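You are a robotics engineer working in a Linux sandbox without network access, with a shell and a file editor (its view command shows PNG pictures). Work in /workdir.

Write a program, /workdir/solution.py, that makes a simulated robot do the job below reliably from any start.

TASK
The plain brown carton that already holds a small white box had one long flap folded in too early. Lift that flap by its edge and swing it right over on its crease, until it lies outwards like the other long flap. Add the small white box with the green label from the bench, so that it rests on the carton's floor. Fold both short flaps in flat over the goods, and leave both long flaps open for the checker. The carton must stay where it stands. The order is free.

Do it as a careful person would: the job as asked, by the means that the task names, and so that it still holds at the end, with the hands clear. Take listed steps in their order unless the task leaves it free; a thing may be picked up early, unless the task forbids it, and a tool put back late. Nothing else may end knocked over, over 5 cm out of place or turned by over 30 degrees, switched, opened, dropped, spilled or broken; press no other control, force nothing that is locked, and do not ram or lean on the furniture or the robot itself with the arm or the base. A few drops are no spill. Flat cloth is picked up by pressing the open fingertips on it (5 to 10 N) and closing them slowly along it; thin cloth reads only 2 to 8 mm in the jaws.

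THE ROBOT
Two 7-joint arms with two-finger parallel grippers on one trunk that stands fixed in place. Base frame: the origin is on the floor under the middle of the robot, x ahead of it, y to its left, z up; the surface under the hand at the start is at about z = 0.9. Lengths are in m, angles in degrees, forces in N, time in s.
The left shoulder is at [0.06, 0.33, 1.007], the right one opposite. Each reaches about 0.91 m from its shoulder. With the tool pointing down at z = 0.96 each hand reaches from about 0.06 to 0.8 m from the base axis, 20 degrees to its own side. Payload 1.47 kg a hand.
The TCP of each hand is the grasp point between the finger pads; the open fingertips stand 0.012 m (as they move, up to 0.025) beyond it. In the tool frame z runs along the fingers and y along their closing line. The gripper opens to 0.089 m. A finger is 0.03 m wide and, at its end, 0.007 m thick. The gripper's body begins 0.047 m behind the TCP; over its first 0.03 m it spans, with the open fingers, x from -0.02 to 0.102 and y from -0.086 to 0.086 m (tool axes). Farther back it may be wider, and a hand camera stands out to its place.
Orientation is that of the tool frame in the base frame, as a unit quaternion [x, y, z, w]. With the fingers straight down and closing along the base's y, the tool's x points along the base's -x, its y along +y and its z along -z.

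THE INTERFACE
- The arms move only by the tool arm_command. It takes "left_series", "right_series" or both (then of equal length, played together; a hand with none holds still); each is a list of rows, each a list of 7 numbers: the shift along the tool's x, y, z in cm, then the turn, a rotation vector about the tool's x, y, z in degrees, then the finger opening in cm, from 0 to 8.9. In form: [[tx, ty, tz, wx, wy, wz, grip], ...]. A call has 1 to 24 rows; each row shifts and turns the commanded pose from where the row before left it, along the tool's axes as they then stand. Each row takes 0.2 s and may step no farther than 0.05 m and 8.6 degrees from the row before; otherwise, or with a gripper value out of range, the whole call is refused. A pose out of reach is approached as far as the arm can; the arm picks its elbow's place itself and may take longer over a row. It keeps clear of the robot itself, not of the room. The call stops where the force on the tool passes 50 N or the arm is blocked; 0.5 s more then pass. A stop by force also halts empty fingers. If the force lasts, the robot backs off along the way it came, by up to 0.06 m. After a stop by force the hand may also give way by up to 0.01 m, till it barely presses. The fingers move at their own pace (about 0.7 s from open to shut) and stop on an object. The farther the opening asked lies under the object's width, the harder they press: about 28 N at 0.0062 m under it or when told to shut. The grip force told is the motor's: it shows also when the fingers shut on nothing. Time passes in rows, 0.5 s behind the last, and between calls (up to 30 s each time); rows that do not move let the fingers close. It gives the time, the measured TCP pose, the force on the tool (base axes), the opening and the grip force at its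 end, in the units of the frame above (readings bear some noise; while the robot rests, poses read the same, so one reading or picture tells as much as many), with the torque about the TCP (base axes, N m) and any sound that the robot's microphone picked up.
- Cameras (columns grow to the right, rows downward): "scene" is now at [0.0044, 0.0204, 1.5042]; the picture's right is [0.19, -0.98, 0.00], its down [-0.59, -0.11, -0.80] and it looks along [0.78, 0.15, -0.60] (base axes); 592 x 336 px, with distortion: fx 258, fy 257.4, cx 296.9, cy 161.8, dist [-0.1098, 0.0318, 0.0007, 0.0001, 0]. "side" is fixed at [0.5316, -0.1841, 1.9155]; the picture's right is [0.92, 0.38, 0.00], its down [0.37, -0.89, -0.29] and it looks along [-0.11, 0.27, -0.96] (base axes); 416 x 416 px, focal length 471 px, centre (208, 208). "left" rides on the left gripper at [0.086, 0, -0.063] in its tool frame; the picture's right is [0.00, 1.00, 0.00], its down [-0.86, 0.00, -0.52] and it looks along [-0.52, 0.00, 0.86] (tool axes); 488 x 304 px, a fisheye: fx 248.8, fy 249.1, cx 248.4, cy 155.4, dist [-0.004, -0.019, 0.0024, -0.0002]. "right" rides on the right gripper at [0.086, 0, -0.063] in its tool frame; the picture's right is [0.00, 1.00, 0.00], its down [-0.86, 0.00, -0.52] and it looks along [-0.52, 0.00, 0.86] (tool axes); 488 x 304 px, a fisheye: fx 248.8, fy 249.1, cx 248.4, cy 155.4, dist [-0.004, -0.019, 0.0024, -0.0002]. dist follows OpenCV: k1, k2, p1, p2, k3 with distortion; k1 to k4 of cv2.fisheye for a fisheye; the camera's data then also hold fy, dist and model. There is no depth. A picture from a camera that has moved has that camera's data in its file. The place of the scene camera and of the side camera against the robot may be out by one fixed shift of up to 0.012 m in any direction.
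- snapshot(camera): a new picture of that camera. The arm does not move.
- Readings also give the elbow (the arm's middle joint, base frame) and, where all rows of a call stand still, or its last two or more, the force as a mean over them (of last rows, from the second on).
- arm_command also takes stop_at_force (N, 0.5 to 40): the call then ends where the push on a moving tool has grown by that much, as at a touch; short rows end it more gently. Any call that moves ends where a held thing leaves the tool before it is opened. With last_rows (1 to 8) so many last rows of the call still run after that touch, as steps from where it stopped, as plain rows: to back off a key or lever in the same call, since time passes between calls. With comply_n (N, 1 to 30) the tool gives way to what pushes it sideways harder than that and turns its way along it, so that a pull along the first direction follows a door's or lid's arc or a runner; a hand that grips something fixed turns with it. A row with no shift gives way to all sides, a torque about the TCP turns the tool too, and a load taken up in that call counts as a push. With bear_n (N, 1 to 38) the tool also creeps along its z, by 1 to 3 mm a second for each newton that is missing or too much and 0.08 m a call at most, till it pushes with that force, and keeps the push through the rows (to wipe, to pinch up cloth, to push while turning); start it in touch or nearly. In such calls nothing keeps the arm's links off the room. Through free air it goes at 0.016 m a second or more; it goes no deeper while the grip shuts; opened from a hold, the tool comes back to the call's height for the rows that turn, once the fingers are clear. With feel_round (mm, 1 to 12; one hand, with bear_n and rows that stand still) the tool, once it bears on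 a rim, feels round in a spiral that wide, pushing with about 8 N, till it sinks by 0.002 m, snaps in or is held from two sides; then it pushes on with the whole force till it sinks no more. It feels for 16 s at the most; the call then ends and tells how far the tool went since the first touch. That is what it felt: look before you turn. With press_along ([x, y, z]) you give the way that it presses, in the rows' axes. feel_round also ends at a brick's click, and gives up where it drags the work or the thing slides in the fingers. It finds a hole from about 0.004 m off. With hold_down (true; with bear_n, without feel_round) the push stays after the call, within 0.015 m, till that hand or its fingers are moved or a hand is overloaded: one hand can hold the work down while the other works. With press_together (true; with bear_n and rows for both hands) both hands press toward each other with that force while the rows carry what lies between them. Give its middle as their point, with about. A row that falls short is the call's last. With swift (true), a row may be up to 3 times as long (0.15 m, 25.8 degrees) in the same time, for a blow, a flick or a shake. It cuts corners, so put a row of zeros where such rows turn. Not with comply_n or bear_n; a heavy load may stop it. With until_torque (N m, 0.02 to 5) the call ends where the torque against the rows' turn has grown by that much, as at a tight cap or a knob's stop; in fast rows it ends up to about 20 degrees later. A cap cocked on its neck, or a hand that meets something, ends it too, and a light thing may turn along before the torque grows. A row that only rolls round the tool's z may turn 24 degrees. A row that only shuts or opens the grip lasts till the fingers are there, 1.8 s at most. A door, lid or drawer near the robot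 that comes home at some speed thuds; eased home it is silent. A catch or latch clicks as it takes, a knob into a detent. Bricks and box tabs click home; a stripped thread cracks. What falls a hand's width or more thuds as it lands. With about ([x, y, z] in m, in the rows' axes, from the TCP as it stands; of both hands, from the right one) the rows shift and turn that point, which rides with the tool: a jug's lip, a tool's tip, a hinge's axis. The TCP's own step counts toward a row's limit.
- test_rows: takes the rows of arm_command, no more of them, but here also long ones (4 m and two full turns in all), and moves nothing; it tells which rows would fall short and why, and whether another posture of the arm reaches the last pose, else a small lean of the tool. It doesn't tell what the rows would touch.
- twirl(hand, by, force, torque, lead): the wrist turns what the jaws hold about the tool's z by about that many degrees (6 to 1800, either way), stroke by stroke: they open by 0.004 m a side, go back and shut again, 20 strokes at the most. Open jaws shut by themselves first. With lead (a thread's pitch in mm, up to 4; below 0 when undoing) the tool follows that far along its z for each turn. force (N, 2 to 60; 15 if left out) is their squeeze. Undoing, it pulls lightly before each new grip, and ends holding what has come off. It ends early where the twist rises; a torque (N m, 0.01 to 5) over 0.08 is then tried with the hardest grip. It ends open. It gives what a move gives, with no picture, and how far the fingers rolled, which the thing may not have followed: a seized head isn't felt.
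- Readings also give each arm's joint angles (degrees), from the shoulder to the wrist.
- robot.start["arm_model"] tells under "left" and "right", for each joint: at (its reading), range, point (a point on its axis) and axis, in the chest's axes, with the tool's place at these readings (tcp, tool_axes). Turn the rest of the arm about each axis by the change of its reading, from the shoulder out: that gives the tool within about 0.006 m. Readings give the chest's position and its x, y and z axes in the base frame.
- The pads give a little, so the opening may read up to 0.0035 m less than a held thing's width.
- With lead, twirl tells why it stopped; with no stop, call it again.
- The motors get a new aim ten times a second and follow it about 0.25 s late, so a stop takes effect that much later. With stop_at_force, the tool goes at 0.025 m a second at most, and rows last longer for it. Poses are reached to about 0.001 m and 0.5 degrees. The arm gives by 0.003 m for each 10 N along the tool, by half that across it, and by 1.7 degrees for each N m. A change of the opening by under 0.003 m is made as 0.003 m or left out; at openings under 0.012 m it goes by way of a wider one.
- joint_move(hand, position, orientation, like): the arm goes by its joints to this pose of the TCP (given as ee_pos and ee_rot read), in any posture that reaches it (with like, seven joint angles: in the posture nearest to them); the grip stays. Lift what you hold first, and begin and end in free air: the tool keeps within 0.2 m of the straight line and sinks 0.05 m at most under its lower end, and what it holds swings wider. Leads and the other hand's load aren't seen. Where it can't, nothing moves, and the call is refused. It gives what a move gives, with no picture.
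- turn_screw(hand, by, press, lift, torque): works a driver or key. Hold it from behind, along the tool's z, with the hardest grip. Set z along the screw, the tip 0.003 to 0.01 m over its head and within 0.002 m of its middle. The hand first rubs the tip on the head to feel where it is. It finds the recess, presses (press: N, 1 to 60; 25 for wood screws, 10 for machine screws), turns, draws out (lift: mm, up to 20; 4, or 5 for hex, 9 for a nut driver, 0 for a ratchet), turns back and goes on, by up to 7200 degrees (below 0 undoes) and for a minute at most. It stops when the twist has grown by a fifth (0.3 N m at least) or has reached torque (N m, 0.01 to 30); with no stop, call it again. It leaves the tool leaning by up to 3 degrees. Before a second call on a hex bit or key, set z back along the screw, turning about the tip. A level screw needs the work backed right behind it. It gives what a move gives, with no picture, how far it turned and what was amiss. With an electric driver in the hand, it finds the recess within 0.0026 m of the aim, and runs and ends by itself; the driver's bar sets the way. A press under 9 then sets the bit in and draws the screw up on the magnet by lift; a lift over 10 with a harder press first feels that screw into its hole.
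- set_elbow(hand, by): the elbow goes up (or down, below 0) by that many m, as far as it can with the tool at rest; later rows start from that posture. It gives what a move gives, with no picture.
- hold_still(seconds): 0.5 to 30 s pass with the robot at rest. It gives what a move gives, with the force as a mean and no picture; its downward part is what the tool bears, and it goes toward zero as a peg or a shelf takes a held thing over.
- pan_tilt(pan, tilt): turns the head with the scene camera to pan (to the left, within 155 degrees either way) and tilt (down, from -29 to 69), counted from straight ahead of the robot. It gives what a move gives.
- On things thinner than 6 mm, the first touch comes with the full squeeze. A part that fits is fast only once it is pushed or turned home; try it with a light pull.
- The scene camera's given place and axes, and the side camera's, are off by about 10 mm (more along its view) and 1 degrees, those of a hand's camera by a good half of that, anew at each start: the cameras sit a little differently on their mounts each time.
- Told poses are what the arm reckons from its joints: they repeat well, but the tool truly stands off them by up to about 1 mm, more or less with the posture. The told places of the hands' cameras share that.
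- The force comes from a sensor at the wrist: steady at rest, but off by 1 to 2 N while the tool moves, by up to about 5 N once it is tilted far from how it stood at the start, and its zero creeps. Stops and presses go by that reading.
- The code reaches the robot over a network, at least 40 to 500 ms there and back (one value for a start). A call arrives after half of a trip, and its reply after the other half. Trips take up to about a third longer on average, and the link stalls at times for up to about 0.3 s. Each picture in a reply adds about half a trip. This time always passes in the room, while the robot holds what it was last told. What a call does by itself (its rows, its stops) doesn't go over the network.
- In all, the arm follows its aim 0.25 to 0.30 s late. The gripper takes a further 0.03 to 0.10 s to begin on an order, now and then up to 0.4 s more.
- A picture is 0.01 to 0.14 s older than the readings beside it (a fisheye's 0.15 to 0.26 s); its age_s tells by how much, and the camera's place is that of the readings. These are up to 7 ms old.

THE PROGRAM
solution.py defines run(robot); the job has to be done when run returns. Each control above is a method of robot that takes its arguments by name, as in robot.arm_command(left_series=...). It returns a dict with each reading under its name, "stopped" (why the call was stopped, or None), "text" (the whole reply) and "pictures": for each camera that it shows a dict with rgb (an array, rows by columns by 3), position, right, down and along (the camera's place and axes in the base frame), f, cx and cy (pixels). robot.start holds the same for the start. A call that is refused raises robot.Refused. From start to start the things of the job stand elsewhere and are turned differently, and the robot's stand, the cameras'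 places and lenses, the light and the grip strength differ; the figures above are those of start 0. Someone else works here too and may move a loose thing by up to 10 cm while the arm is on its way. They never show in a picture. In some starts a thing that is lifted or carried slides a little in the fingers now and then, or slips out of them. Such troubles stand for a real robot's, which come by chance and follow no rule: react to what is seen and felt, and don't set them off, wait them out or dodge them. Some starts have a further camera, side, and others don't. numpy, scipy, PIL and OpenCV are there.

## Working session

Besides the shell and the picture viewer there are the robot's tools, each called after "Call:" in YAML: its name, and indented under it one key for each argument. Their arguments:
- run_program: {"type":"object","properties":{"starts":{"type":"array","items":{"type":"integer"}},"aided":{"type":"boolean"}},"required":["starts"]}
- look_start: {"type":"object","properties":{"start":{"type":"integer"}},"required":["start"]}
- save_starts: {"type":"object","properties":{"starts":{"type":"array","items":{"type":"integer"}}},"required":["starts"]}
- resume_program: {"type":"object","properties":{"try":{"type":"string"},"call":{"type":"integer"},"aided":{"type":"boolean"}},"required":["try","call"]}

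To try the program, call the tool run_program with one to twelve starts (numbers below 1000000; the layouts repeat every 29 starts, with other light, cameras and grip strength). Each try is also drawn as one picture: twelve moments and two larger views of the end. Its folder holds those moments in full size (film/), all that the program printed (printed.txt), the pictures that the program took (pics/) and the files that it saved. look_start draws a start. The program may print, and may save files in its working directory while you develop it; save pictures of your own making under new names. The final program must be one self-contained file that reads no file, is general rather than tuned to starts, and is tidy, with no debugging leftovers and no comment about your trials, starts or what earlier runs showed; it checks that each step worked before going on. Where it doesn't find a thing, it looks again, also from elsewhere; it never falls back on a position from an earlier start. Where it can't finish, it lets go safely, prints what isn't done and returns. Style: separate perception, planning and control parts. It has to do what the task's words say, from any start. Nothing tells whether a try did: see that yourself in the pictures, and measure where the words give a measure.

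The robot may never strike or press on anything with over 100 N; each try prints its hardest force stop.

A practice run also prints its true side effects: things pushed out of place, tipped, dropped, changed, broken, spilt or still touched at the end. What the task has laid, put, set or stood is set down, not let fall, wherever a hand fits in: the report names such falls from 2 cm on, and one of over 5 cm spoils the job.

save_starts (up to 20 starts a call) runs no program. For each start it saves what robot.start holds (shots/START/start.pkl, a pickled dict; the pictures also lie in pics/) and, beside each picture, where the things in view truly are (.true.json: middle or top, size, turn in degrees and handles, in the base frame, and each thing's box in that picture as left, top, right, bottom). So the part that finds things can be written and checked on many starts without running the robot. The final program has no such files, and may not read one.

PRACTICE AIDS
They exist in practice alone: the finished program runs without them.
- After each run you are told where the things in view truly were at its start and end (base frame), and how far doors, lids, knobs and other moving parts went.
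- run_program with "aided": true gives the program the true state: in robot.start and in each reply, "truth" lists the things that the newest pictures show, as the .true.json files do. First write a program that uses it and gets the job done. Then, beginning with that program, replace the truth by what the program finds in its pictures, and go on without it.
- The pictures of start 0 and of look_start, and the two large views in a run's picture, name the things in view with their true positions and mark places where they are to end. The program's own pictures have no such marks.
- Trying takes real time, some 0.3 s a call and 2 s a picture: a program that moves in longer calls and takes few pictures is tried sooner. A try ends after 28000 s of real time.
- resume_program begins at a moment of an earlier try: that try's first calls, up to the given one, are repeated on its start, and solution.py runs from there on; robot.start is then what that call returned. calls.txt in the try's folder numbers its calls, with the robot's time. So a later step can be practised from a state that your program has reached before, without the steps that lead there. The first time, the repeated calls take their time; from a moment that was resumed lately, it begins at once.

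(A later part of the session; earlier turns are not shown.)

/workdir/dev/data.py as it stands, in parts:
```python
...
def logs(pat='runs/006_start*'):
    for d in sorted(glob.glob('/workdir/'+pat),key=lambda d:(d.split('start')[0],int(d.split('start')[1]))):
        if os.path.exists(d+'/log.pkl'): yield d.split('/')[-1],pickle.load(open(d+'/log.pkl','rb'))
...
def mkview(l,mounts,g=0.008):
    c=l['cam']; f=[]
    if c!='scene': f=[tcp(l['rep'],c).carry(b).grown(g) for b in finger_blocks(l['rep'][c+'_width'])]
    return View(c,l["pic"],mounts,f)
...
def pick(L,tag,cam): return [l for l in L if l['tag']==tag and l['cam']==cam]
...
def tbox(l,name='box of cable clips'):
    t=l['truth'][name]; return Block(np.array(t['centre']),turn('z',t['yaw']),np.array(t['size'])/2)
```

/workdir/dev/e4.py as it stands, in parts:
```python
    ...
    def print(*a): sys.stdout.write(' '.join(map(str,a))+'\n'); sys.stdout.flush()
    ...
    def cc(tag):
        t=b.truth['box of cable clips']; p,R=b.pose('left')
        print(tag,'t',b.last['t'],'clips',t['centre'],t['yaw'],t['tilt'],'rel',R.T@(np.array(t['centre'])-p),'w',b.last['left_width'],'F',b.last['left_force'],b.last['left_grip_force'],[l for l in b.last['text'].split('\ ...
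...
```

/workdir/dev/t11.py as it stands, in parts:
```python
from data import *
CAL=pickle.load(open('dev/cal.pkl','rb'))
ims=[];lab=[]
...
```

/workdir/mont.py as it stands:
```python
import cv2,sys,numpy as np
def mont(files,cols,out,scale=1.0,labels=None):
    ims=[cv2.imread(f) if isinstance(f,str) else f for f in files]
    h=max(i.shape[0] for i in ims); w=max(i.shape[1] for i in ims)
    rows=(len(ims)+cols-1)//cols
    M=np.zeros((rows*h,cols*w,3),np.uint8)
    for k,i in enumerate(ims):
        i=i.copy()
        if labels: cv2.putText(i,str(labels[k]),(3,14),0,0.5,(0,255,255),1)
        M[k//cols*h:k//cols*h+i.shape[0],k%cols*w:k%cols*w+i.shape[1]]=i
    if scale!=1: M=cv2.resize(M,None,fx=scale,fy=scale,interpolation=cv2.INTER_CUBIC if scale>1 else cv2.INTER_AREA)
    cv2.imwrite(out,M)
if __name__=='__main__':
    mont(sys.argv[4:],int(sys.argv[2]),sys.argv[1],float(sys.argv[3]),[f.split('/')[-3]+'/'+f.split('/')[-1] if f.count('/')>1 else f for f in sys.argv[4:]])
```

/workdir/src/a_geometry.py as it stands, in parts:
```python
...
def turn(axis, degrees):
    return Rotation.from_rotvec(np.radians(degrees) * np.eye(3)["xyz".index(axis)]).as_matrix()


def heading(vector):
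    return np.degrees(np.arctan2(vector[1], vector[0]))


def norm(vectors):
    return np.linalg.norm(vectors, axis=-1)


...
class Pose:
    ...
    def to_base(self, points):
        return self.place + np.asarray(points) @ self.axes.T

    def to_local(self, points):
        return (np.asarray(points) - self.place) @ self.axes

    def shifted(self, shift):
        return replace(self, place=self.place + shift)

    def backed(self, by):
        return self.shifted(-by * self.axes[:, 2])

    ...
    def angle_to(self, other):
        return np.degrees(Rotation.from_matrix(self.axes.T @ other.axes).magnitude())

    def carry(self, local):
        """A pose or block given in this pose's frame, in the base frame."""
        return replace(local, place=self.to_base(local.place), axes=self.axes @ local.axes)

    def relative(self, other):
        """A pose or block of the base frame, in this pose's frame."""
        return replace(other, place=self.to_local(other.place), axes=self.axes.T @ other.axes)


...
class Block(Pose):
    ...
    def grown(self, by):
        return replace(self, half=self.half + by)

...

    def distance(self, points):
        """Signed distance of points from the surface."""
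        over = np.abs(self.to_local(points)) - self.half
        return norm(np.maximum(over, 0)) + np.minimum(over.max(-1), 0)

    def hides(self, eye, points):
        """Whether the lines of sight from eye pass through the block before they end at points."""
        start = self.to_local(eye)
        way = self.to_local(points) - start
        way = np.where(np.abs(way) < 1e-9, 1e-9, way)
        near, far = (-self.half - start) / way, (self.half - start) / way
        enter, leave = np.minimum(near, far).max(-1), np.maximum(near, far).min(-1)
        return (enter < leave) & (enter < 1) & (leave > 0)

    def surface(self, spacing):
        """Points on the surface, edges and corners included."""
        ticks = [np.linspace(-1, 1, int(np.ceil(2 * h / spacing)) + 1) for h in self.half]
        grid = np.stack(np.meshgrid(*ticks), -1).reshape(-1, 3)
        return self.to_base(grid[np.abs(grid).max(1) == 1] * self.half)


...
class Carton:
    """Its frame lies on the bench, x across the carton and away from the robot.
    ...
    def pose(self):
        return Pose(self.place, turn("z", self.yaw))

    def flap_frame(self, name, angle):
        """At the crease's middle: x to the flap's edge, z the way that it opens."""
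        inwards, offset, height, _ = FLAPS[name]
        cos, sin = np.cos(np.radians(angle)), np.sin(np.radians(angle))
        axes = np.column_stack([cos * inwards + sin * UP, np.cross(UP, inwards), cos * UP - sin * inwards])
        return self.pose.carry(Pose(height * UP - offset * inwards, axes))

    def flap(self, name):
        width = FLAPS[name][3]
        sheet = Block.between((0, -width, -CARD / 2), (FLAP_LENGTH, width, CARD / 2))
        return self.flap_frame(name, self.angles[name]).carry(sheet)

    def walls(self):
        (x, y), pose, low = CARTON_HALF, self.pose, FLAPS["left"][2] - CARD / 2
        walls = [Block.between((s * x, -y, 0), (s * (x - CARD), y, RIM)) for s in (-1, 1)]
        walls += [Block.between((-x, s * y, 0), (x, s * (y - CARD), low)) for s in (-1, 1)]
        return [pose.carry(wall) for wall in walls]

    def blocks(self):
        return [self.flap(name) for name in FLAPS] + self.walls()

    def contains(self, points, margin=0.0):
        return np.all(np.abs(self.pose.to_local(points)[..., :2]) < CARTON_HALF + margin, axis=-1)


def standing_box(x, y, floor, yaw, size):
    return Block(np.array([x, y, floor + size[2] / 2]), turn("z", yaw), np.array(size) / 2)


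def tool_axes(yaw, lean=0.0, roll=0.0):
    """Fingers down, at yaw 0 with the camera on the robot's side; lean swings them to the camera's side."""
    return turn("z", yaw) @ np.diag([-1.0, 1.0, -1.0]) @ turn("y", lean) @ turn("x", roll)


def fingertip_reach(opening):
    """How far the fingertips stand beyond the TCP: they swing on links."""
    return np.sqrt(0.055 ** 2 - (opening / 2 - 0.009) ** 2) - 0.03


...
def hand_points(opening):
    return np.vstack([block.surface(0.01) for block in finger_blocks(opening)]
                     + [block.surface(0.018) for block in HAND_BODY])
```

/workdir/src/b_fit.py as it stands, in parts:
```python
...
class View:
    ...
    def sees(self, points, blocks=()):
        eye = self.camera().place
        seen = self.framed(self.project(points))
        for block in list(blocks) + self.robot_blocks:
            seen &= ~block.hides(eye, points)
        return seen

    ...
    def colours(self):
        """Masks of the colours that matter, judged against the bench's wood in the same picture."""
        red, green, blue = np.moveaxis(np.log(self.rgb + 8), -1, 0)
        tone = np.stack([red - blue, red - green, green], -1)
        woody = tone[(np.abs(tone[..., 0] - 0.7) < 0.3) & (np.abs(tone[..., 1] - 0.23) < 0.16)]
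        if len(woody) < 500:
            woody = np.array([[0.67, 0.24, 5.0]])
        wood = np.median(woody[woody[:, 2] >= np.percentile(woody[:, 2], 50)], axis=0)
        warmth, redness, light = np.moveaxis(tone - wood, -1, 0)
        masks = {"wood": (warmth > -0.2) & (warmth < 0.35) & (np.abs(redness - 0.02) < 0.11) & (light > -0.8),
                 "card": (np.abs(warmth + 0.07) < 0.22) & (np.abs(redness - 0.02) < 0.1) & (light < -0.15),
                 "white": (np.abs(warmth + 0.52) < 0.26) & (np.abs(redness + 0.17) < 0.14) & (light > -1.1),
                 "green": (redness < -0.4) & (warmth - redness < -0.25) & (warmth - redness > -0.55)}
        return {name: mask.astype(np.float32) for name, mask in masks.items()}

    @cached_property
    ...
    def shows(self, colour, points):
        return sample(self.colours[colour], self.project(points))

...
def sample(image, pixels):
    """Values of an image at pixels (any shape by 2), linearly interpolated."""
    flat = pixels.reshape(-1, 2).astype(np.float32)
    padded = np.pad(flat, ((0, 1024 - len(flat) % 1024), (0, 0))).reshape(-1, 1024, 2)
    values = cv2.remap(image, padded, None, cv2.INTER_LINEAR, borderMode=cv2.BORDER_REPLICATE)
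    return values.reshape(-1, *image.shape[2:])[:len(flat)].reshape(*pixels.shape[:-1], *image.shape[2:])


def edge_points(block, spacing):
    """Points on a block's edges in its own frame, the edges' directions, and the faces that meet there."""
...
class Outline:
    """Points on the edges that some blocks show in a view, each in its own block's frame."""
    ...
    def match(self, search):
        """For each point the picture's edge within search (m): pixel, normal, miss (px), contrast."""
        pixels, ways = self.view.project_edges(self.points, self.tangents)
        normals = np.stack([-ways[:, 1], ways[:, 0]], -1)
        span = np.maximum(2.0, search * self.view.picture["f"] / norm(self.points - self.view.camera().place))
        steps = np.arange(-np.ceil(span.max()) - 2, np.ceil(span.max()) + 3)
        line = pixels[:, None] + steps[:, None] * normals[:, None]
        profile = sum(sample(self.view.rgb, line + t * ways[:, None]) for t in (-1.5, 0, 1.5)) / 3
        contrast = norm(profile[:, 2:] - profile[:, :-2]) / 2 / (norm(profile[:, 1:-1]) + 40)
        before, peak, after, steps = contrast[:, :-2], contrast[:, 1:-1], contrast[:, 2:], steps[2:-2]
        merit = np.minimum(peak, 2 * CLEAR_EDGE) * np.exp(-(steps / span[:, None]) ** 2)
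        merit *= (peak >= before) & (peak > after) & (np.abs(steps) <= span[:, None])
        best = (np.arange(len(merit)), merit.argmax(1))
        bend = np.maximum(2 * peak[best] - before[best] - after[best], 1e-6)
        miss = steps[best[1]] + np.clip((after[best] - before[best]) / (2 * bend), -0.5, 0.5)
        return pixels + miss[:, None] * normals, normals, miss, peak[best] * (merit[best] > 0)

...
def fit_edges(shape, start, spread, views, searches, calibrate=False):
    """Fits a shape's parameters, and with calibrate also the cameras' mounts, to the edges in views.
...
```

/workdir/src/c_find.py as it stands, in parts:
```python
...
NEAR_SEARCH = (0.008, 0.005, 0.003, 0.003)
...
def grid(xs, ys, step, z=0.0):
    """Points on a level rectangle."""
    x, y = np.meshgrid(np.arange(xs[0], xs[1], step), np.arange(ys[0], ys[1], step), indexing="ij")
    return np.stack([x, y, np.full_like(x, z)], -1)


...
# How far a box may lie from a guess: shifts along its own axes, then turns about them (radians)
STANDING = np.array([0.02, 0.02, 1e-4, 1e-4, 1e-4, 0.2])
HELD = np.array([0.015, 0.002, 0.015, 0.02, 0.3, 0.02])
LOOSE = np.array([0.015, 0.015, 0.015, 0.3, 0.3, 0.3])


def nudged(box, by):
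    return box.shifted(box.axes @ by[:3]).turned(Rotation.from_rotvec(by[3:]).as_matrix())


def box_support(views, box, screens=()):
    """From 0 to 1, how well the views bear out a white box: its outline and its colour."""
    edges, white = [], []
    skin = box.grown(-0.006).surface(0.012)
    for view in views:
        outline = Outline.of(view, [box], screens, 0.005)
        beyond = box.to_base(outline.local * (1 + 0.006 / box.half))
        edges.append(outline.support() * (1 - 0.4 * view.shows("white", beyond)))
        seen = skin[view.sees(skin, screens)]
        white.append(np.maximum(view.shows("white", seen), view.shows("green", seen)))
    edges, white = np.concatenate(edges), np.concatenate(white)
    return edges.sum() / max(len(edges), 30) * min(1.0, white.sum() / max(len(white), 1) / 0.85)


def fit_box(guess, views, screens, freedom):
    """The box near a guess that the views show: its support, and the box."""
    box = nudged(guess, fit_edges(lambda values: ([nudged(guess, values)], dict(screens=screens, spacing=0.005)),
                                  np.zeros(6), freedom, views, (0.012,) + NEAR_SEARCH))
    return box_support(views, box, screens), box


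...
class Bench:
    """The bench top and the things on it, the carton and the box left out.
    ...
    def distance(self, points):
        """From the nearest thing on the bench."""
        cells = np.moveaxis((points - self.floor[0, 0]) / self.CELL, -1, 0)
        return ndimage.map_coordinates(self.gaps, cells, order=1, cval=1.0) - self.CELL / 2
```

View /workdir/v/a.png

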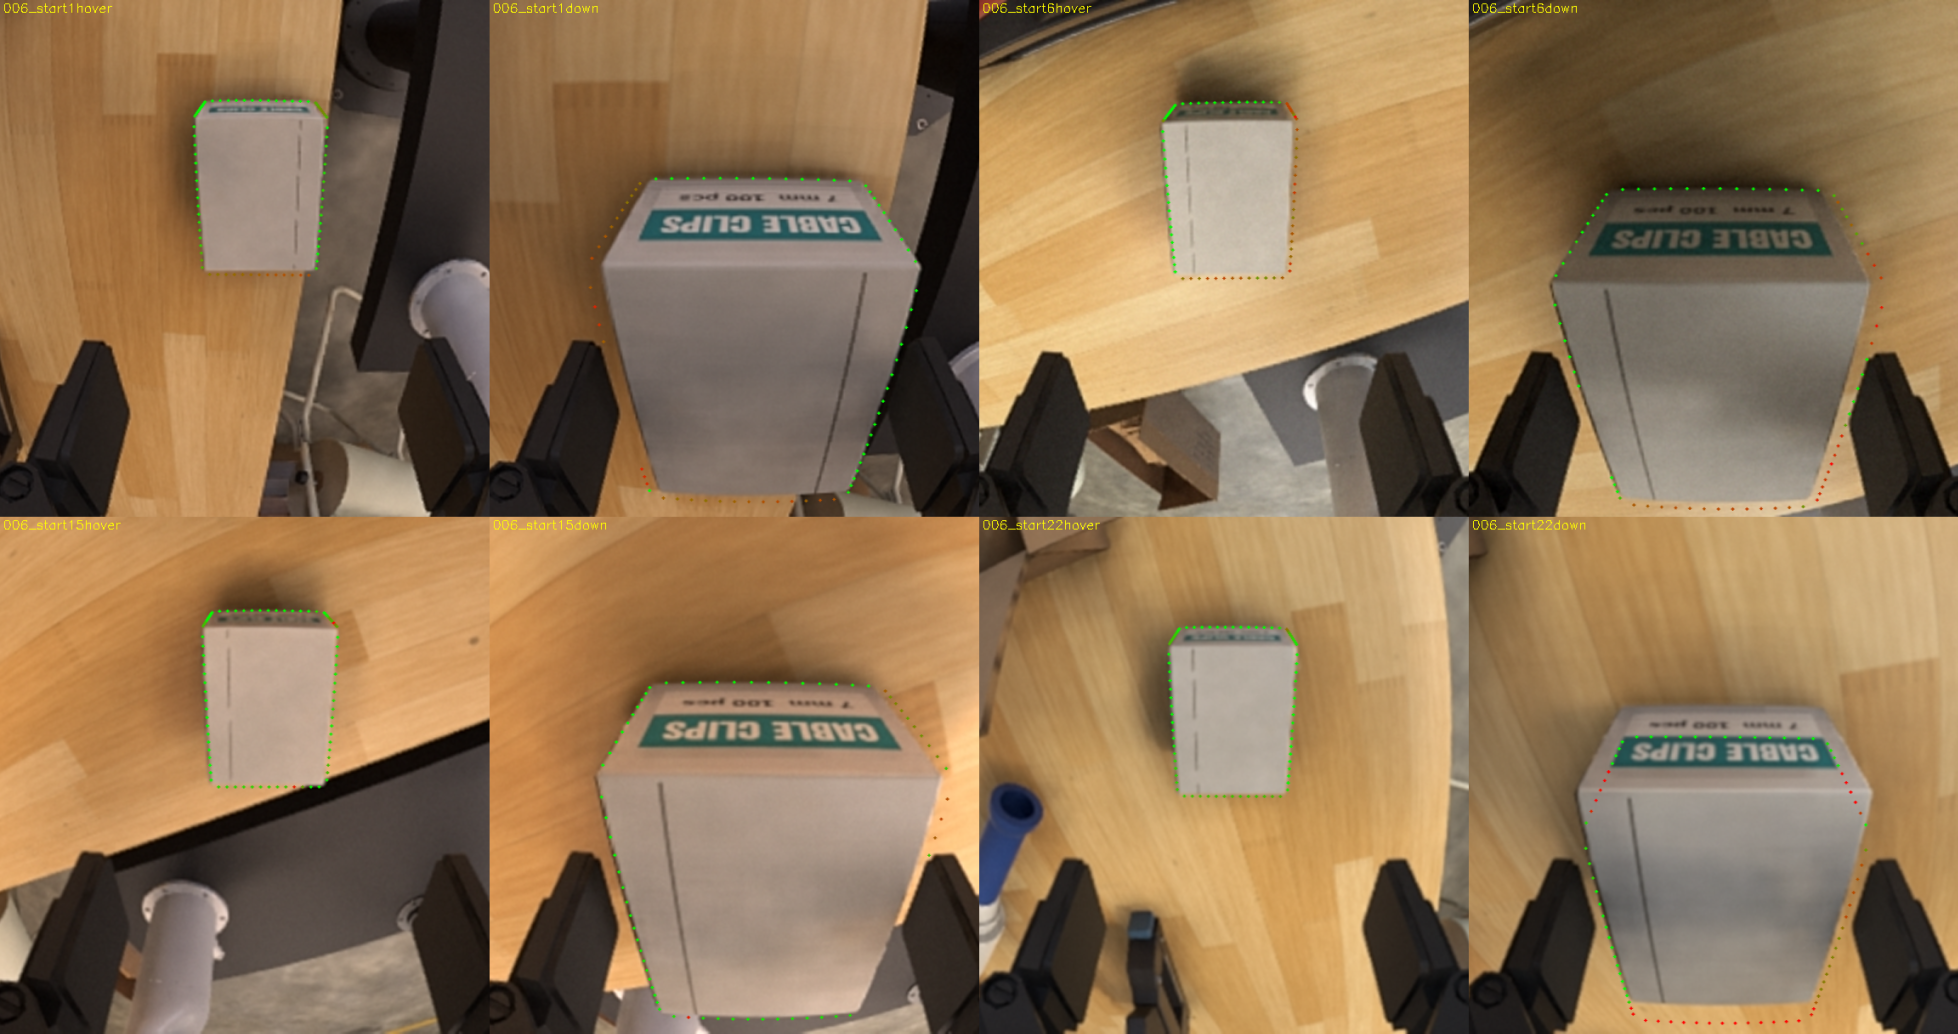

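```bash
cd /workdir; python3 - <<'E'
s=open('src/b_fit.py').read()
s=s.replace('''        return {name: mask.astype(np.float32) for name, mask in masks.items()}
''','''        masks["white"] |= masks["green"]
        masks["print"] = ndimage.binary_erosion(ndimage.binary_closing(masks["white"], iterations=2), iterations=3)
        return {name: mask.astype(np.float32) for name, mask in masks.items()}
''')
s=s.replace('''        merit *= (peak >= before) & (peak > after) & (np.abs(steps) <= span[:, None])
''','''        merit *= (peak >= before) & (peak > after) & (np.abs(steps) <= span[:, None])
        merit *= 1 - 0.8 * sample(self.view.colours["print"], line[:, 2:-2])
''')
open('src/b_fit.py','w').write(s)
s=open('src/c_find.py').read()
s=s.replace('''        seen = skin[view.sees(skin, screens)]
        white.append(np.maximum(view.shows("white", seen), view.shows("green", seen)))
''','''        white.append(view.shows("white", skin[view.sees(skin, screens)]))
''')
open('src/c_find.py','w').write(s)
E
cat > dev/t12.py <<'E'
from data import *
CAL=pickle.load(open('dev/cal.pkl','rb'))
R=[]
for name,L in logs():
    m,c,c2=CAL[name]; c=Carton(*c); c2=Carton(*c2)
    H=pick(L,'hover','left')[-1]; D=pick(L,'down','left')[-1]; B=tbox(H)
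    V=[mkview(l,m) for l in [H,D]+pick(L,'seek','left')[-1:]]
    def shape(v): return [replace(nudged(B,np.array([v[0],v[1],0,0,0,v[2]])),half=B.half+v[3:])],dict(spacing=0.005,screens=c2.blocks())
    v=fit_edges(shape,np.zeros(6),np.array([.002,.002,.02,.003,.003,.003]),V,(0.006,0.005,0.003,0.003,0.002,0.002),True)
    print(name,(v*1000).round(1),(m['left']*1000).round(1)); R.append(v)
print(np.median(R,0)*1000)
E
python3 dev/t12.py
```

```text
006_start1 [-1.   0.6 -0.5  0.   0.   0. ] [-4.3  1.1 -3.7 -5.9 -0.8  2.7]
006_start2 [-0.5 -0.6 -5.3  0.   0.   0. ] [-0.4  1.6  7.4 -3.4  7.9  8. ]
006_start3 [-0.3 -0.6 -2.7  0.   0.   0. ] [ 2.   1.7 -0.3 -5.3 -4.  -0.6]
006_start4 [ 0.6  1.  16.1  0.   0.   0. ] [ 2.7  3.9 -1.8 -9.3 -3.4 -3.8]
006_start5 [-0.7  0.  -0.8  0.   0.   0. ] [  0.3  -1.3   0.  -11.1   3.7   2.4]
006_start6 [-0.1 -0.6  4.4  0.   0.   0. ] [ 3.3 -2.9 -3.  -9.6 -7.8 -6.2]
006_start7 [-1.2 -0.  -6.6  0.   0.   0. ] [-2.  -4.1  2.9  1.  -1.2 -2.5]
006_start9 [-1.3 -1.3 -2.5  0.   0.   0. ] [-5.2 -2.7 -5.2 -7.5 -7.6 -3.7]
006_start10 [-1.3 -2.1  8.3  0.   0.   0. ] [ 8.6  3.6  3.7  3.   1.9 -0.6]
006_start15 [1.6 1.4 1.2 0.  0.  0. ] [-5.1  3.3  2.6 -9.  -8.6 -6.2]
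006_start22 [  2.2  -0.5 -15.2   0.    0.    0. ] [ -1.7   1.3 -10.4  -3.8  13.2  11.9]
006_start27 [-0.3  1.6  1.8  0.   0.   0. ] [ -3.4  -3.4   0.5 -13.3  -2.3   4.5]
[-0.392 -0.264 -0.613  0.     0.     0.   ]
```

```bash
cd /workdir; cat > dev/t12.py <<'E'
from data import *
CAL=pickle.load(open('dev/cal.pkl','rb'))
D=[]
for name,L in logs():
    m,c,c2=CAL[name]; c2=Carton(*c2)
    H=pick(L,'hover','left')[-1]; Dn=pick(L,'down','left')[-1]; B=tbox(H)
    D.append((m,c2,B,[mkview(l,m) for l in [H,Dn]+pick(L,'seek','left')[-1:]]))
for sx,sy,sz in [(0,0,0),(.5,.5,.5),(1,1,1),(1.5,1.5,1.5),(1,.5,.5),(.5,1,.5),(1,1,0),(1,1,.5),(.7,.7,.7)]:
    R=[];Z=[]
    for m,c2,B,V in D:
        m['left'][:]=0
        b=B.grown(-np.array([sx,sy,sz])/1000)
        v=fit_edges(lambda v:([nudged(b,v)],dict(spacing=0.005,screens=c2.blocks())),np.zeros(6),np.array([.002,.002,1e-4,1e-4,1e-4,.02]),V,(0.01,0.006,0.005,0.003,0.003,0.002,0.002),True)
        R.append([np.mean(np.minimum(np.abs(Outline.of(w,[nudged(b,v)],c2.blocks(),0.005).match(0.003)[2]),2)) for w in V]); Z.append(m['left'].copy())
    print((sx,sy,sz),np.mean(R,0),np.mean(Z,0)*1000)
E
python3 dev/t12.py
```

```text
(0, 0, 0) [0.524 0.515 0.437] [-1.05  -0.117 -0.723 -6.179 -0.629  0.896]
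(0.5, 0.5, 0.5) [0.415 0.515 0.413] [-0.866  0.34   1.305 -3.753 -0.919  0.381]
(1, 1, 1) [0.506 0.574 0.478] [-0.805  0.737  3.239 -1.54  -0.776  0.351]
(1.5, 1.5, 1.5) [0.707 0.684 0.579] [-0.974  0.905  5.32  -0.196 -0.321  0.391]
(1, 0.5, 0.5) [0.457 0.545 0.431] [-0.857  0.726  1.806 -2.457 -0.841  0.458]
(0.5, 1, 0.5) [0.472 0.538 0.47 ] [-0.899  0.315  2.283 -3.444 -1.26   0.054]
(1, 1, 0) [0.466 0.534 0.471] [-0.918  0.671  2.216 -2.986 -0.947  0.176]
(1, 1, 0.5) [0.497 0.542 0.476] [-0.856  0.696  2.717 -2.33  -1.04   0.109]
(0.7, 0.7, 0.7) [0.429 0.537 0.435] [-0.82   0.515  2.088 -2.822 -0.968  0.338]
```

```bash
cd /workdir; python3 - <<'E'
s=open('src/c_find.py').read()
s=s.replace('''STANDING = np.array([0.02, 0.02, 1e-4, 1e-4, 1e-4, 0.2])''','''STANDING = np.array([0.02, 0.02, 0.001, 1e-4, 1e-4, 0.2])''')
s=s.replace('''    box = nudged(guess, fit_edges(lambda values: ([nudged(guess, values)], dict(screens=screens, spacing=0.005)),
                                  np.zeros(6), freedom, views, (0.012,) + NEAR_SEARCH))
    return box_support(views, box, screens), box
''','''    shown = guess.grown(-ROUNDING)
    nudge = fit_edges(lambda values: ([nudged(shown, values)], dict(screens=screens, spacing=0.005)),
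                      np.zeros(6), freedom, views, (0.012,) + NEAR_SEARCH)
    return box_support(views, nudged(shown, nudge), screens), nudged(guess, nudge * (freedom > 0.001))
''')
s=s.replace('''LOOSE = np.array([0.015, 0.015, 0.015, 0.3, 0.3, 0.3])
''','''LOOSE = np.array([0.015, 0.015, 0.015, 0.3, 0.3, 0.3])
ROUNDING = 0.0005                           # its rounded edges make a box look this much smaller all round
''')
open('src/c_find.py','w').write(s)
E
cat > src/d_plan.py <<'E'


# ----------------------------------------------------------------------------- planning

ARM_LENGTH = 0.64                           # from the shoulder to the wrist, a little short of stretched
LEAST_GAP = 0.003
CONTACT = 0.058                             # how far from its crease a flap is touched
STAND_OFFS = (0.12, 0.05, 0.0)              # where the hand stops to look on its way down to the box
ENTRY = RIM + 0.02                          # how high the box passes into the carton
RELAY_COST = 12.0


@dataclass
class Surroundings:
    blocks: list
    bench: Bench = None

    def gap(self, points):
        """The least distance from anything, for each set of points (any shape by n by 3)."""
        gaps = points[..., 2] - BENCH_Z
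        for thing in self.blocks + [self.bench] * (self.bench is not None):
            gaps = np.minimum(gaps, thing.distance(points))
        return gaps.min(-1)


def tightness(gap, wanted):
    """The cost of passing something by less than the wanted gap."""
    return np.where(gap < LEAST_GAP, 1e6, 10 * np.maximum(0, 1 - gap / wanted) ** 2)


def nearest_first(place):
    return sorted(SHOULDERS, key=lambda side: norm(place - SHOULDERS[side]))


def bearing(side, place):
    return heading(place - SHOULDERS[side])


def twist(side, tool):
    """The hand's turn against its arm, from 0 to 360. The wrist can't pass from the one to the other."""
    return (heading(-tool.axes[:, 0]) - bearing(side, tool.place)) % 360


def within_length(side, tool):
    x, y, z = tool.to_local(SHOULDERS[side]) - WRIST
    return np.hypot(np.hypot(x, y) - 0.076, z) < ARM_LENGTH


def in_reach(side, *tools):
    return all(within_length(side, tool) and 20 <= twist(side, tool) <= 340 for tool in tools)


def survey_pose(side):
    """From here the hand's camera overlooks its half of the bench, and the arm hides little from the head."""
    sign = np.sign(SHOULDERS[side][1])
    return Pose(np.array([0.38, sign * 0.27, 1.27]), tool_axes(sign * 15, 15))


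def rest_pose(side):
    """Out of the other arm's way."""
    sign = np.sign(SHOULDERS[side][1])
    return Pose(np.array([0.3, sign * 0.46, 1.27]), tool_axes(sign * 90, 0))


def viewpoints(side, target, height):
    """Two poses side by side, from which the hand's camera looks down on target."""
    yaw = bearing(side, target) + 180
    poses = []
    for sideways in (-0.06, 0.06):
        tool = Pose(np.array([*target[:2], BENCH_Z + height]), tool_axes(yaw, 30))
        tool = tool.shifted(tool.axes @ (-0.086, sideways, 0.063))
        while not within_length(side, tool):
            tool = tool.shifted(turn("z", yaw) @ (0.01, 0, 0))
        poses.append(tool)
    return poses


def glide(side, start, end, via=()):
    """Poses on straight lines from start to end; the hand turns the way round that the wrist can follow."""
    corners = np.array([start.place, *via, end.place])
    gone = np.concatenate([[0], np.cumsum(norm(np.diff(corners, axis=0)) + 1e-6)])
    yaws = [bearing(side, tool.place) + twist(side, tool) for tool in (start, end)]
    tilts = Slerp([0, 1], Rotation.from_matrix([turn("z", -yaw) @ tool.axes for yaw, tool in zip(yaws, (start, end))]))
    shares = np.linspace(0, 1, 2 + int(max(gone[-1] / 0.025, abs(yaws[1] - yaws[0]) / 7)))
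    return [Pose(np.array([np.interp(share * gone[-1], gone, column) for column in corners.T]),
                 turn("z", np.interp(share, (0, 1), yaws)) @ tilts(share).as_matrix()) for share in shares]


def plan_heights(side, line, shape, surroundings, room):
    """Raises and lowers the poses of line so that shape (points in the tool frame) passes everything.

    The path keeps room where it can, and otherwise stays low. Gives its cost and its poses.
    """
    first, last = line[0].place[2], line[-1].place[2]
    heights = np.union1d(np.arange(BENCH_Z + 0.03, 1.32, 0.012), [first, last])
    order = np.arange(len(heights))
    totals, entries = np.where(heights == first, 0.0, np.inf), []
    for tool in line:
        lifts = (heights - tool.place[2])[:, None] * UP
        tolls = 0.1 + (heights - BENCH_Z) + tightness(surroundings.gap(tool.to_base(shape) + lifts[:, None]), room)
        tolls += [0 if within_length(side, tool.shifted(lift)) else 1e6 for lift in lifts]
        tolls[totals == 0] = 0.1
        climbed = np.cumsum(tolls)
        options = totals + np.abs(climbed[:, None] - climbed) + tolls[np.minimum(order[:, None], order)]
        entries.append(options.argmin(1))
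        totals = options.min(1)
    level = np.searchsorted(heights, last)
    cost, path = totals[level], []
    for tool, entry in zip(line[::-1], entries[::-1]):
        path += [tool.shifted((heights[k] - tool.place[2]) * UP) for k in dict.fromkeys((level, entry[level]))]
        level = entry[level]
    return cost, path[::-1]


def plan_travel(side, start, end, opening, surroundings):
    """The empty hand's way from start to end."""
    line, shape = glide(side, start, end), hand_points(opening)
    gaps = surroundings.gap(np.array([tool.to_base(shape) for tool in line]))
    if gaps.min() >= min(0.03, gaps[0], gaps[-1]) and all(within_length(side, tool) for tool in line[1:]):
        return line
    return plan_heights(side, line, shape, surroundings, 0.04)[1]


@dataclass
class Stroke:
    """A push on a flap with the shut fingers."""
    side: str
    entry: Pose
    swing: list
    end: Pose


def plan_stroke(carton, name, target, others):
    """The fingertips come in behind the flap's edge and swing it to the target angle. None if no hand can."""
    now, flat = carton.angles[name], carton.flap_frame(name, 0)
    way = np.sign(target - now)

    def touch(axes, along, angle, gap=0.0):
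        frame = carton.flap_frame(name, angle)
        point = frame.to_base((CONTACT, along, -way * (CARD / 2 + gap)))
        corner = np.clip(4 * way * frame.axes[:, 2] @ axes[:, :2], -1, 1) * (0.015, 0.007)
        return Pose(point - axes @ (*corner, fingertip_reach(0.0)), axes)

    for yaw, along, lean, side in product((180, 90, -90, 0), (0, 0.04, -0.04), (0, 20, 45), nearest_first(flat.place)):
        axes = tool_axes(carton.yaw + yaw, lean)
        inwards, _, upwards = -axes[:, 2] @ flat.axes
        first = way * max(way * now, way * np.degrees(np.arctan2(upwards, inwards)))
        overhang = np.radians(abs(first - now))
        if FLAP_LENGTH * np.cos(overhang) < CONTACT + 0.005:
            continue
        ready = touch(axes, along, first, FLAP_LENGTH * np.sin(overhang) + 0.015)
        arc = [touch(axes, along, angle) for angle in np.arange(first, target - 10 * way, 7 * way)]
        stroke = Stroke(side, ready.backed(0.05), [ready] + arc + [touch(axes, along, target - 10 * way)],
                        touch(axes, along, target))
        hand = np.array([tool.to_base(hand_points(0.0)) for tool in [stroke.entry, *stroke.swing, stroke.end]])
        if (in_reach(side, stroke.entry, *stroke.swing, stroke.end) and others.gap(hand).min() > 0.008
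                and carton.flap(name).distance(hand[:2]).min() > 0.005):
            return stroke
    return None


@dataclass(eq=False)
class Grip:
    held: Block                             # the box in the tool frame
    width: float                            # the opening at which the fingers meet it
    opening: float                          # the opening on the way down
    cost: float
    square: bool                            # whether the pads lie flat on the box's sides

    def tool_at(self, box):
        return box.carry(self.held.relative(Pose(np.zeros(3), np.eye(3))))


@lru_cache
def grips(half):
    """Ways to take a box across its y, the plainest first: upright, in the middle and deep."""
    options = []
    for lean, roll, slide, depth, spare in product((0, -12, 12, -24, 24, -36, 36), (0, -12, 12, -24, 24),
                                                   (0, -0.012, 0.012, -0.024, 0.024), (0.026, 0.018, 0.01),
                                                   (0.024, 0.013)):
        axes, upper = tool_axes(0, lean, roll), -1 if roll > 0 else 1
        upper *= -1 if axes[2, 1] * upper < 0 else 1
        width = (2 * half[1] + depth * abs(axes[2, 1])) / np.cos(np.radians(roll))
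        tips = (slide, upper * half[1], half[2]) + axes @ (0, -upper * width / 2, depth)
        held = Pose(tips, axes).backed(fingertip_reach(width)).relative(Block(np.zeros(3), np.eye(3), np.array(half)))
        cost = abs(lean) / 12 + abs(roll) / 6 + abs(slide) / 0.008 + (0.026 - depth) / 0.004 + (0.024 - spare) / 0.008
        options.append(Grip(held, width, round(min(WIDEST, width + spare), 3), cost, roll == 0 and depth > 0.015))
    return sorted(options, key=lambda grip: grip.cost)


def release_opening(width):
    return round(min(WIDEST, width + 0.007), 3)


class Packing:
    """Where on the carton's floor the box can be set down."""

    def __init__(self, carton, surroundings, half):
        self.carton, self.surroundings, self.known = carton, surroundings, {}
        floor = carton.pose.to_base(grid((-0.006, 0.007), (-0.09, 0.09), 0.003, CARD).reshape(-1, 3))
        self.spots = []
        for yaw in np.arange(0, 360, 7.5):
            box = standing_box(0, 0, 0, carton.yaw + yaw, 2 * np.array(half))
            waist = replace(box, half=box.half * (1, 1, 1e-3)).surface(0.012)
            gaps = surroundings.gap(floor[:, None] + waist)
            if gaps.max() > 0.005:
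                self.spots.append((box, floor[gaps > 0.005], gaps[gaps > 0.005]))

    def best(self, side, grip):
        """The cost of setting the box down with this grip, and the box as it then stands."""
        best = (np.inf, None)
        for box, places, box_gaps in self.spots:
            tool = grip.tool_at(box)
            able = np.array([in_reach(side, tool.shifted(place + ENTRY * UP)) for place in places])
            if able.any():
                hand = tool.to_base(hand_points(release_opening(grip.width)))
                gaps = self.surroundings.gap(places[able, None] + hand[hand[:, 2] < 0.2])
                costs = tightness(gaps, 0.009) + tightness(box_gaps[able], 0.012)
                if costs.min() < min(best[0], 1e6):
                    best = (costs.min(), box.shifted(places[able][costs.argmin()]))
        return best

    def cost(self, side, grip):
        key = (side, *grip.held.place)
        if key not in self.known:
            self.known[key] = self.best(side, grip)[0] if grip.square else np.inf
        return self.known[key]

    def easiest(self, options):
        """The cost, side and grip with which the box goes in best, if it can be taken as wished."""
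        best = (np.inf, None, None)
        for grip, side in product(options, SHOULDERS):
            if grip.cost < best[0] and grip.cost + self.cost(side, grip) < best[0]:
                best = (grip.cost + self.cost(side, grip), side, grip)
        return best


@dataclass
class Move:
    side: str
    grip: Grip
    box: Block                              # turned by half a turn if the grip is meant that way round
    relay: Block = None                     # where on the bench it goes, if it can't go straight into the carton


def both_ways(box):
    return box, box.turned(turn("z", 180))


def can_take(side, grip, box):
    return in_reach(side, grip.tool_at(box), grip.tool_at(box).backed(STAND_OFFS[0]))


def laden_points(grip):
    return np.vstack([hand_points(round(grip.width, 3)), grip.held.surface(0.012)])


def plan_carry(side, grip, start, spot, carton, surroundings):
    """The laden hand's way to just above spot: straight, or in over the near long flap. None if there is none."""
    end = grip.tool_at(spot).shifted(0.015 * UP)
    routes = [()]
    if carton.contains(spot.place) != carton.contains(start.place):
        inner = spot.place if carton.contains(spot.place) else start.place
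        routes.append([carton.pose.to_base((-0.19, carton.pose.to_local(inner)[1], 0.1))])
    cost, path = min((plan_heights(side, glide(side, start, end, via), laden_points(grip), surroundings, 0.015)
                      for via in routes), key=lambda plan: plan[0])
    return path if cost < 1e6 else None


def relay_spots(box, side, grip, surroundings):
    """Roomy places on the bench at which the box can be taken with this side and grip, the nearest first."""
    bench = surroundings.bench
    places = bench.floor[::4, ::4][bench.inland[::4, ::4] > 0.08]
    roomy = [thing.distance(places[:, None] + np.outer((0.03, 0.07, 0.11, 0.15), UP)).min(1) > 0.11
             for thing in surroundings.blocks + [bench]]
    spots = [standing_box(*place, heading(box.axes[:, 0]), 2 * box.half) for place in places[np.all(roomy, axis=0)]]
    return sorted((spot for spot in spots if any(can_take(side, grip, way) for way in both_ways(spot))),
                  key=lambda spot: norm(spot.place - box.place))


def plan_move(box, packing, surroundings, spurned):
    """The best way to take the box, into the carton or else to a better place on the bench.

    spurned lists poses of the hand that met something. None if there is no way.
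    """
    options = grips(tuple(box.half))
    least, last_side, last_grip = packing.easiest(options)
    if last_grip is None:
        return None
    best, best_cost, spots = None, 1e3, None
    for grip, (turned, way), side in product(options, enumerate(both_ways(box)), nearest_first(box.place)):
        if grip.cost >= best_cost:
            break
        tool = grip.tool_at(way)
        if not can_take(side, grip, way) or any(
                norm(tool.place - bad.place) < 0.01 and tool.angle_to(bad) < 15 for bad in spurned):
            continue
        hand = np.array([tool.backed(by).to_base(hand_points(grip.opening)) for by in (0, 0.02, 0.04, 0.07, 0.11)])
        cost = grip.cost + tightness(surroundings.gap(hand).min(), 0.015) + abs(twist(side, tool) - 180) / 180
        if cost >= best_cost:
            continue
        if cost + packing.cost(side, grip) < min(best_cost, cost + least + RELAY_COST):
            best, best_cost = Move(side, grip, way), cost + packing.cost(side, grip)
        elif cost + least + RELAY_COST < best_cost:
            spots = spots or relay_spots(box, last_side, last_grip, surroundings)
            near = [both_ways(spot)[turned] for spot in spots if can_take(side, grip, both_ways(spot)[turned])]
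            for spot in near[:6:2]:
                if plan_carry(side, grip, tool.shifted(0.008 * UP), spot, packing.carton, surroundings):
                    best, best_cost = Move(side, grip, way, spot), cost + least + RELAY_COST
                    break
    return best
E
cat > dev/t13.py <<'E'
from data import *
CAL=pickle.load(open('dev/cal.pkl','rb'))
def gdesc(g):
    R=g.held.axes.T; return 'lean %.0f roll %.0f held %s open %.3f cost %.1f'%(np.degrees(np.arcsin(-R[2,0])) *-1,np.degrees(np.arcsin(R[2,1])),g.held.place.round(3),g.opening,g.cost)
ims=[]
for name,L in logs():
    m,c,c2=CAL[name]; c=Carton(*c); c2=Carton(*c2); B=tbox(L[1]); G=tbox(L[1],'box of wood screws')
    t=time.time(); V=[mkview(l,m) for l in L if l['tag'] in('survey','calib','opened','flip')]+[mkview(pick(L,'hover','left')[0],m)]
    bench=Bench(V,c2,B); t1=time.time()-t
    H=(bench.gaps==0); hm=(H*np.arange(H.shape[2])).max(2); im=cv2.applyColorMap(np.clip(hm*6,0,255).astype(np.uint8),cv2.COLORMAP_JET); im[~H.any(2)]=0; im[(bench.inland>0)&~H.any(2)]=80
    for blk,col in [(B,(255,255,255))]+[(b,(0,140,255)) for b in c2.blocks()]:
        p=((blk.surface(0.005)-bench.floor[0,0])/bench.CELL).round().astype(int); im[p[:,0],p[:,1]]=col
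    ims.append(np.ascontiguousarray(im[::-1,::-1]))
    S=Surroundings(c2.blocks()+[G],bench); t=time.time(); P=Packing(c2,S,B.half); t2=time.time()-t; t=time.time()
    mv=plan_move(B,P,S,[]); t3=time.time()-t
    print(name,'%.1f %.1f %.1f'%(t1,t2,t3),mv and (mv.side,gdesc(mv.grip),'relay',mv.relay and (mv.relay.place-B.place).round(2)))
    if mv and not mv.relay:
        cost,spot=P.best(mv.side,mv.grip); t=time.time(); path=plan_carry(mv.side,mv.grip,mv.grip.tool_at(mv.box).shifted(.012*UP),spot,c2,S)
        print('     spot %.1f'%cost,c2.pose.to_local(spot.place),round(heading(spot.axes[:,0])),'path',path and (len(path),max(p.place[2] for p in path).round(3),min(p.place[0] for p in path).round(3)),'%.1fs'%(time.time()-t))
    for cc,n,tg in((c,'back',180),(c2,'left',-4),(c2,'right',-4)):
        st=plan_stroke(cc,n,tg,Surroundings([cc.flap(o) for o in FLAPS if o!=n]+cc.walls()+[G],bench))
        print('     ',n,st and (st.side,st.entry.axes[:,2].round(2),round(heading(-st.entry.axes[:,0])),cc.pose.to_local(st.swing[0].place)))
mont(ims,4,'v/a.png',2)
E
python3 dev/t13.py
```

```text
Still running in the background as job /tmp/bash_jobs.1000/79a6d02837fa (pid 2327).
```

View /workdir/v/a.png

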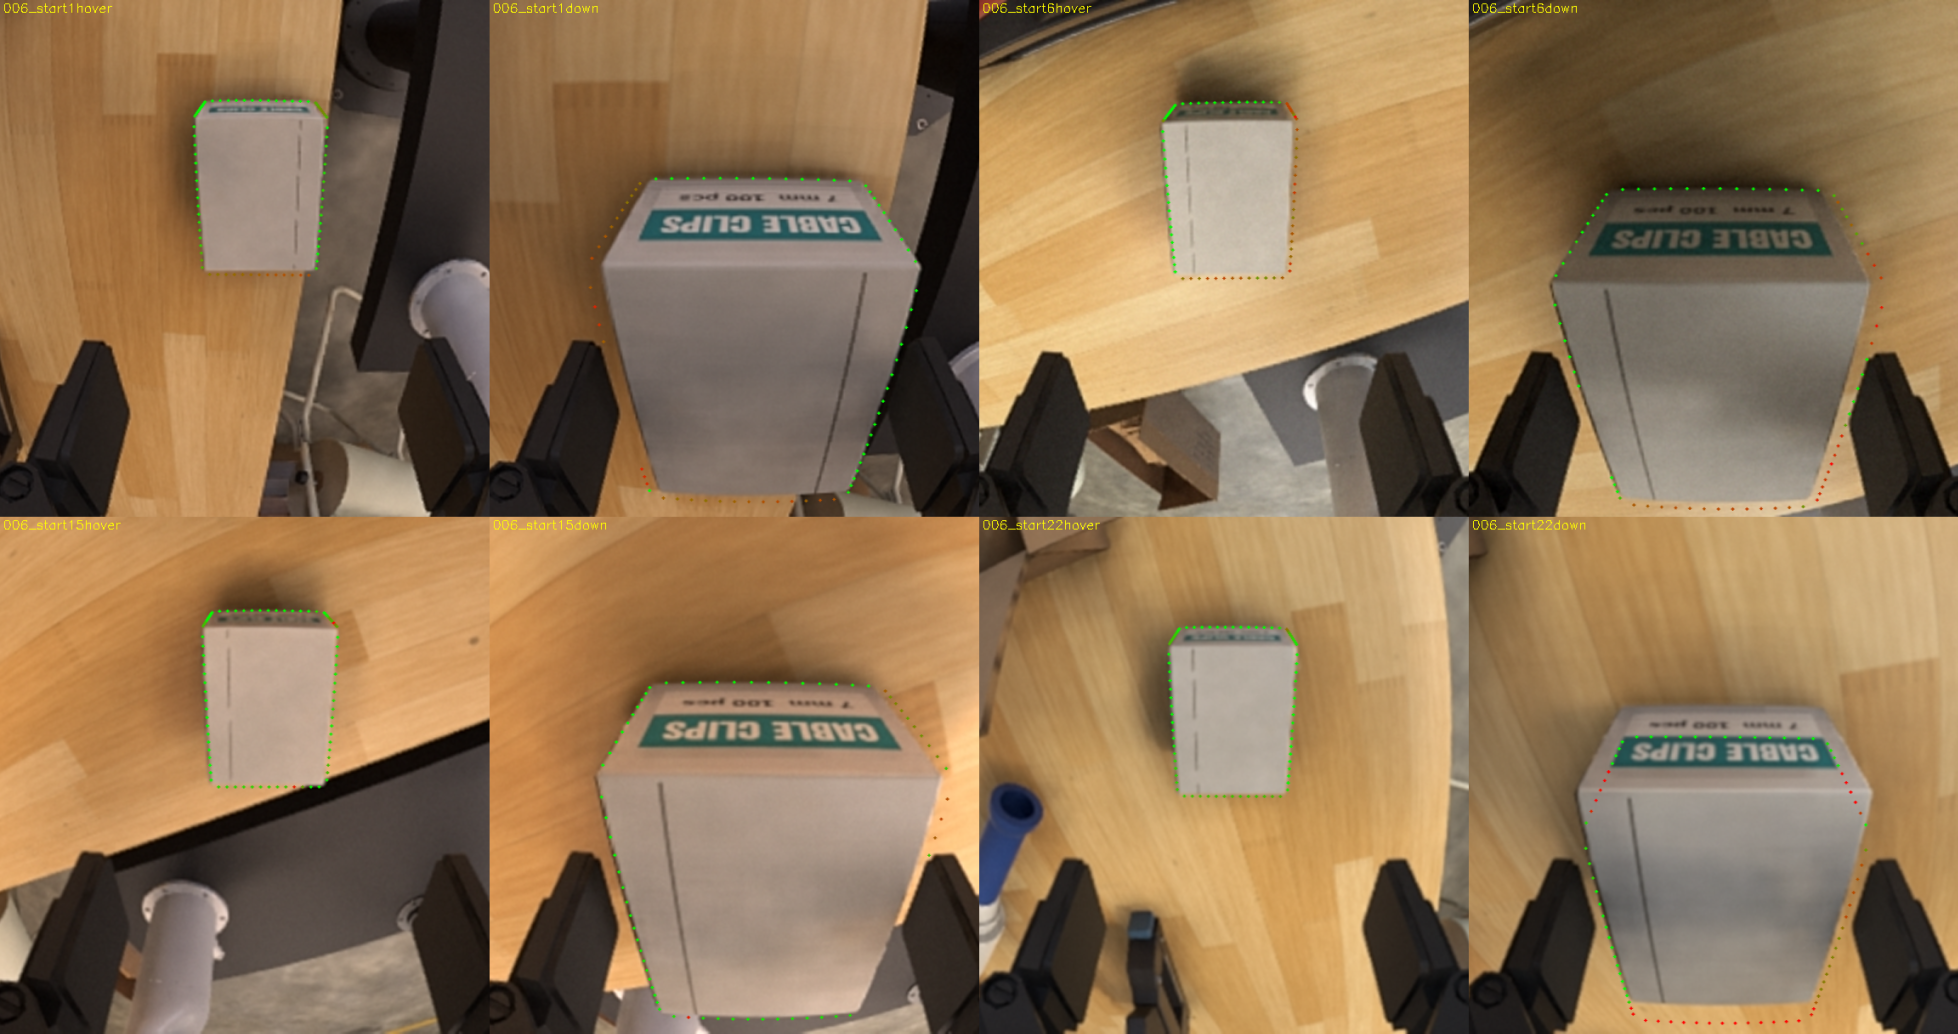

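```bash
cat /tmp/bash_jobs.1000/79a6d02837fa/stdout /tmp/bash_jobs.1000/79a6d02837fa/stderr; kill -INT -- -$(cat /tmp/bash_jobs.1000/79a6d02837fa/pid); sleep 2; cat /tmp/bash_jobs.1000/79a6d02837fa/stdout /tmp/bash_jobs.1000/79a6d02837fa/stderr
```

```text
006_start1 10.3 2.2 25.5 None
      back None
      left ('right', array([ 0.34,  0.  , -0.94]), -179, array([-0.008,  0.189,  0.184]))
      right None
006_start2 13.9 2.1 14.6 None
      back None
      left ('right', array([ 0.34,  0.  , -0.94]), -179, array([-0.008,  0.188,  0.184]))
      right None
006_start3 8.6 1.6 26.0 None
      back None
      left ('left', array([ 0.34,  0.  , -0.94]), -180, array([-0.008,  0.188,  0.184]))
      right None
006_start4 8.0 2.0 53.6 None
      back None
      left ('right', array([ 0.34,  0.  , -0.94]), -180, array([-0.008,  0.189,  0.184]))
      right None
006_start5 8.0 1.4 32.4 ('left', 'lean 12 roll 0 held [ 0.018 -0.     0.031] open 0.089 cost 6.0', 'relay', None)
     spot 5.5 [0.006 0.06  0.029] -150 path None 1.6s
      back None
      left ('left', array([ 0.34,  0.  , -0.94]), -180, array([-0.008,  0.187,  0.184]))
      right None
006_start6 10.5 2.1 43.6 None
      back None
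      left ('right', array([ 0.34,  0.  , -0.94]), -180, array([-0.008,  0.188,  0.184]))
      right None
006_start7 10.2 2.1 84.4 None
      back None
      left ('right', array([ 0.34, -0.  , -0.94]), 180, array([-0.008,  0.188,  0.184]))
      right None
006_start9 10.3 2.1 173.2 None
      back None
      left ('left', array([ 0.34, -0.  , -0.94]), 180, array([-0.048,  0.188,  0.184]))
      right None
Traceback (most recent call last):
  File "/workdir/dev/t13.py", line 15, in <module>
    mv=plan_move(B,P,S,[]); t3=time.time()-t
  File "<string>", line 910, in plan_move
  File "<string>", line 633, in gap
  File "<string>", line 112, in distance
KeyboardInterrupt
```

```bash
cd /workdir; python3 - <<'E'
s=open('src/a_geometry.py').read()
s=s.replace('''        over = np.abs(self.to_local(points)) - self.half
        return norm(np.maximum(over, 0)) + np.minimum(over.max(-1), 0)
''','''        over = np.abs(self.coordinates(points)) - self.half[:, None]
        return (np.linalg.norm(np.maximum(over, 0), axis=0) + np.minimum(over.max(0), 0)).reshape(points.shape[:-1])
''')
s=s.replace('''        start = self.to_local(eye)
        way = self.to_local(points) - start
        way = np.where(np.abs(way) < 1e-9, 1e-9, way)
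        near, far = (-self.half - start) / way, (self.half - start) / way
        enter, leave = np.minimum(near, far).max(-1), np.maximum(near, far).min(-1)
        return (enter < leave) & (enter < 1) & (leave > 0)
''','''        start = self.coordinates(eye)
        pace = 1 / (self.coordinates(points) - start + 1e-12)
        middle, spread = -start * pace, self.half[:, None] * np.abs(pace)
        enter, leave = (middle - spread).max(0), (middle + spread).min(0)
        return ((enter < leave) & (enter < 1) & (leave > 0)).reshape(points.shape[:-1])
''')
s=s.replace('''    def distance(self, points):
        """Signed''','''    def coordinates(self, points):
        """As to_local, but in three rows, which is faster for many points."""
        return self.axes.T @ points.reshape(-1, 3).T - (self.place @ self.axes)[:, None]

    def distance(self, points):
        """Signed''')
s=s.replace("    return np.linalg.norm(vectors, axis=-1)","    return np.sqrt(np.einsum(\"...i,...i\", vectors, vectors))")
open('src/a_geometry.py','w').write(s)
E
cat > dev/t14.py <<'E'
from data import *
CAL=pickle.load(open('dev/cal.pkl','rb'))
ims=[];lab=[]
def benchpic(bench,blocks):
    H=(bench.gaps==0); hm=(H*np.arange(H.shape[2])).max(2); im=cv2.applyColorMap(np.clip(hm*6,0,255).astype(np.uint8),cv2.COLORMAP_JET); im[~H.any(2)]=0; im[(bench.inland>0)&~H.any(2)]=80
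    for blk in blocks:
        p=((blk.to_base(edge_points(blk,0.003)[0])-bench.floor[0,0])/bench.CELL).round().astype(int); im[p[:,0],p[:,1]]=255
    return np.ascontiguousarray(im[::-1,::-1])
if __name__=='__main__':
  for name,L in logs():
    m,c,c2=CAL[name]; c=Carton(*c); c2=Carton(*c2); B=tbox(L[1])
    t=time.time(); V=[mkview(l,m) for l in L if l['tag'] in('survey','calib','opened','flip')]+[mkview(pick(L,'hover','left')[0],m)]
    bench=Bench(V,c2,B); print(time.time()-t)
    ims.append(benchpic(bench,[B]+c2.blocks())); lab.append(name[4:])
  mont(ims,3,'v/a.png',2.4,lab)
E
timeout 300 python3 dev/t14.py
```

```text
4.968093395233154
4.088092565536499
3.3277695178985596
2.5238873958587646
3.7718095779418945
3.3062875270843506
3.5351357460021973
3.894991874694824
3.52400279045105
4.056538343429565
2.077897310256958
3.2343549728393555
```

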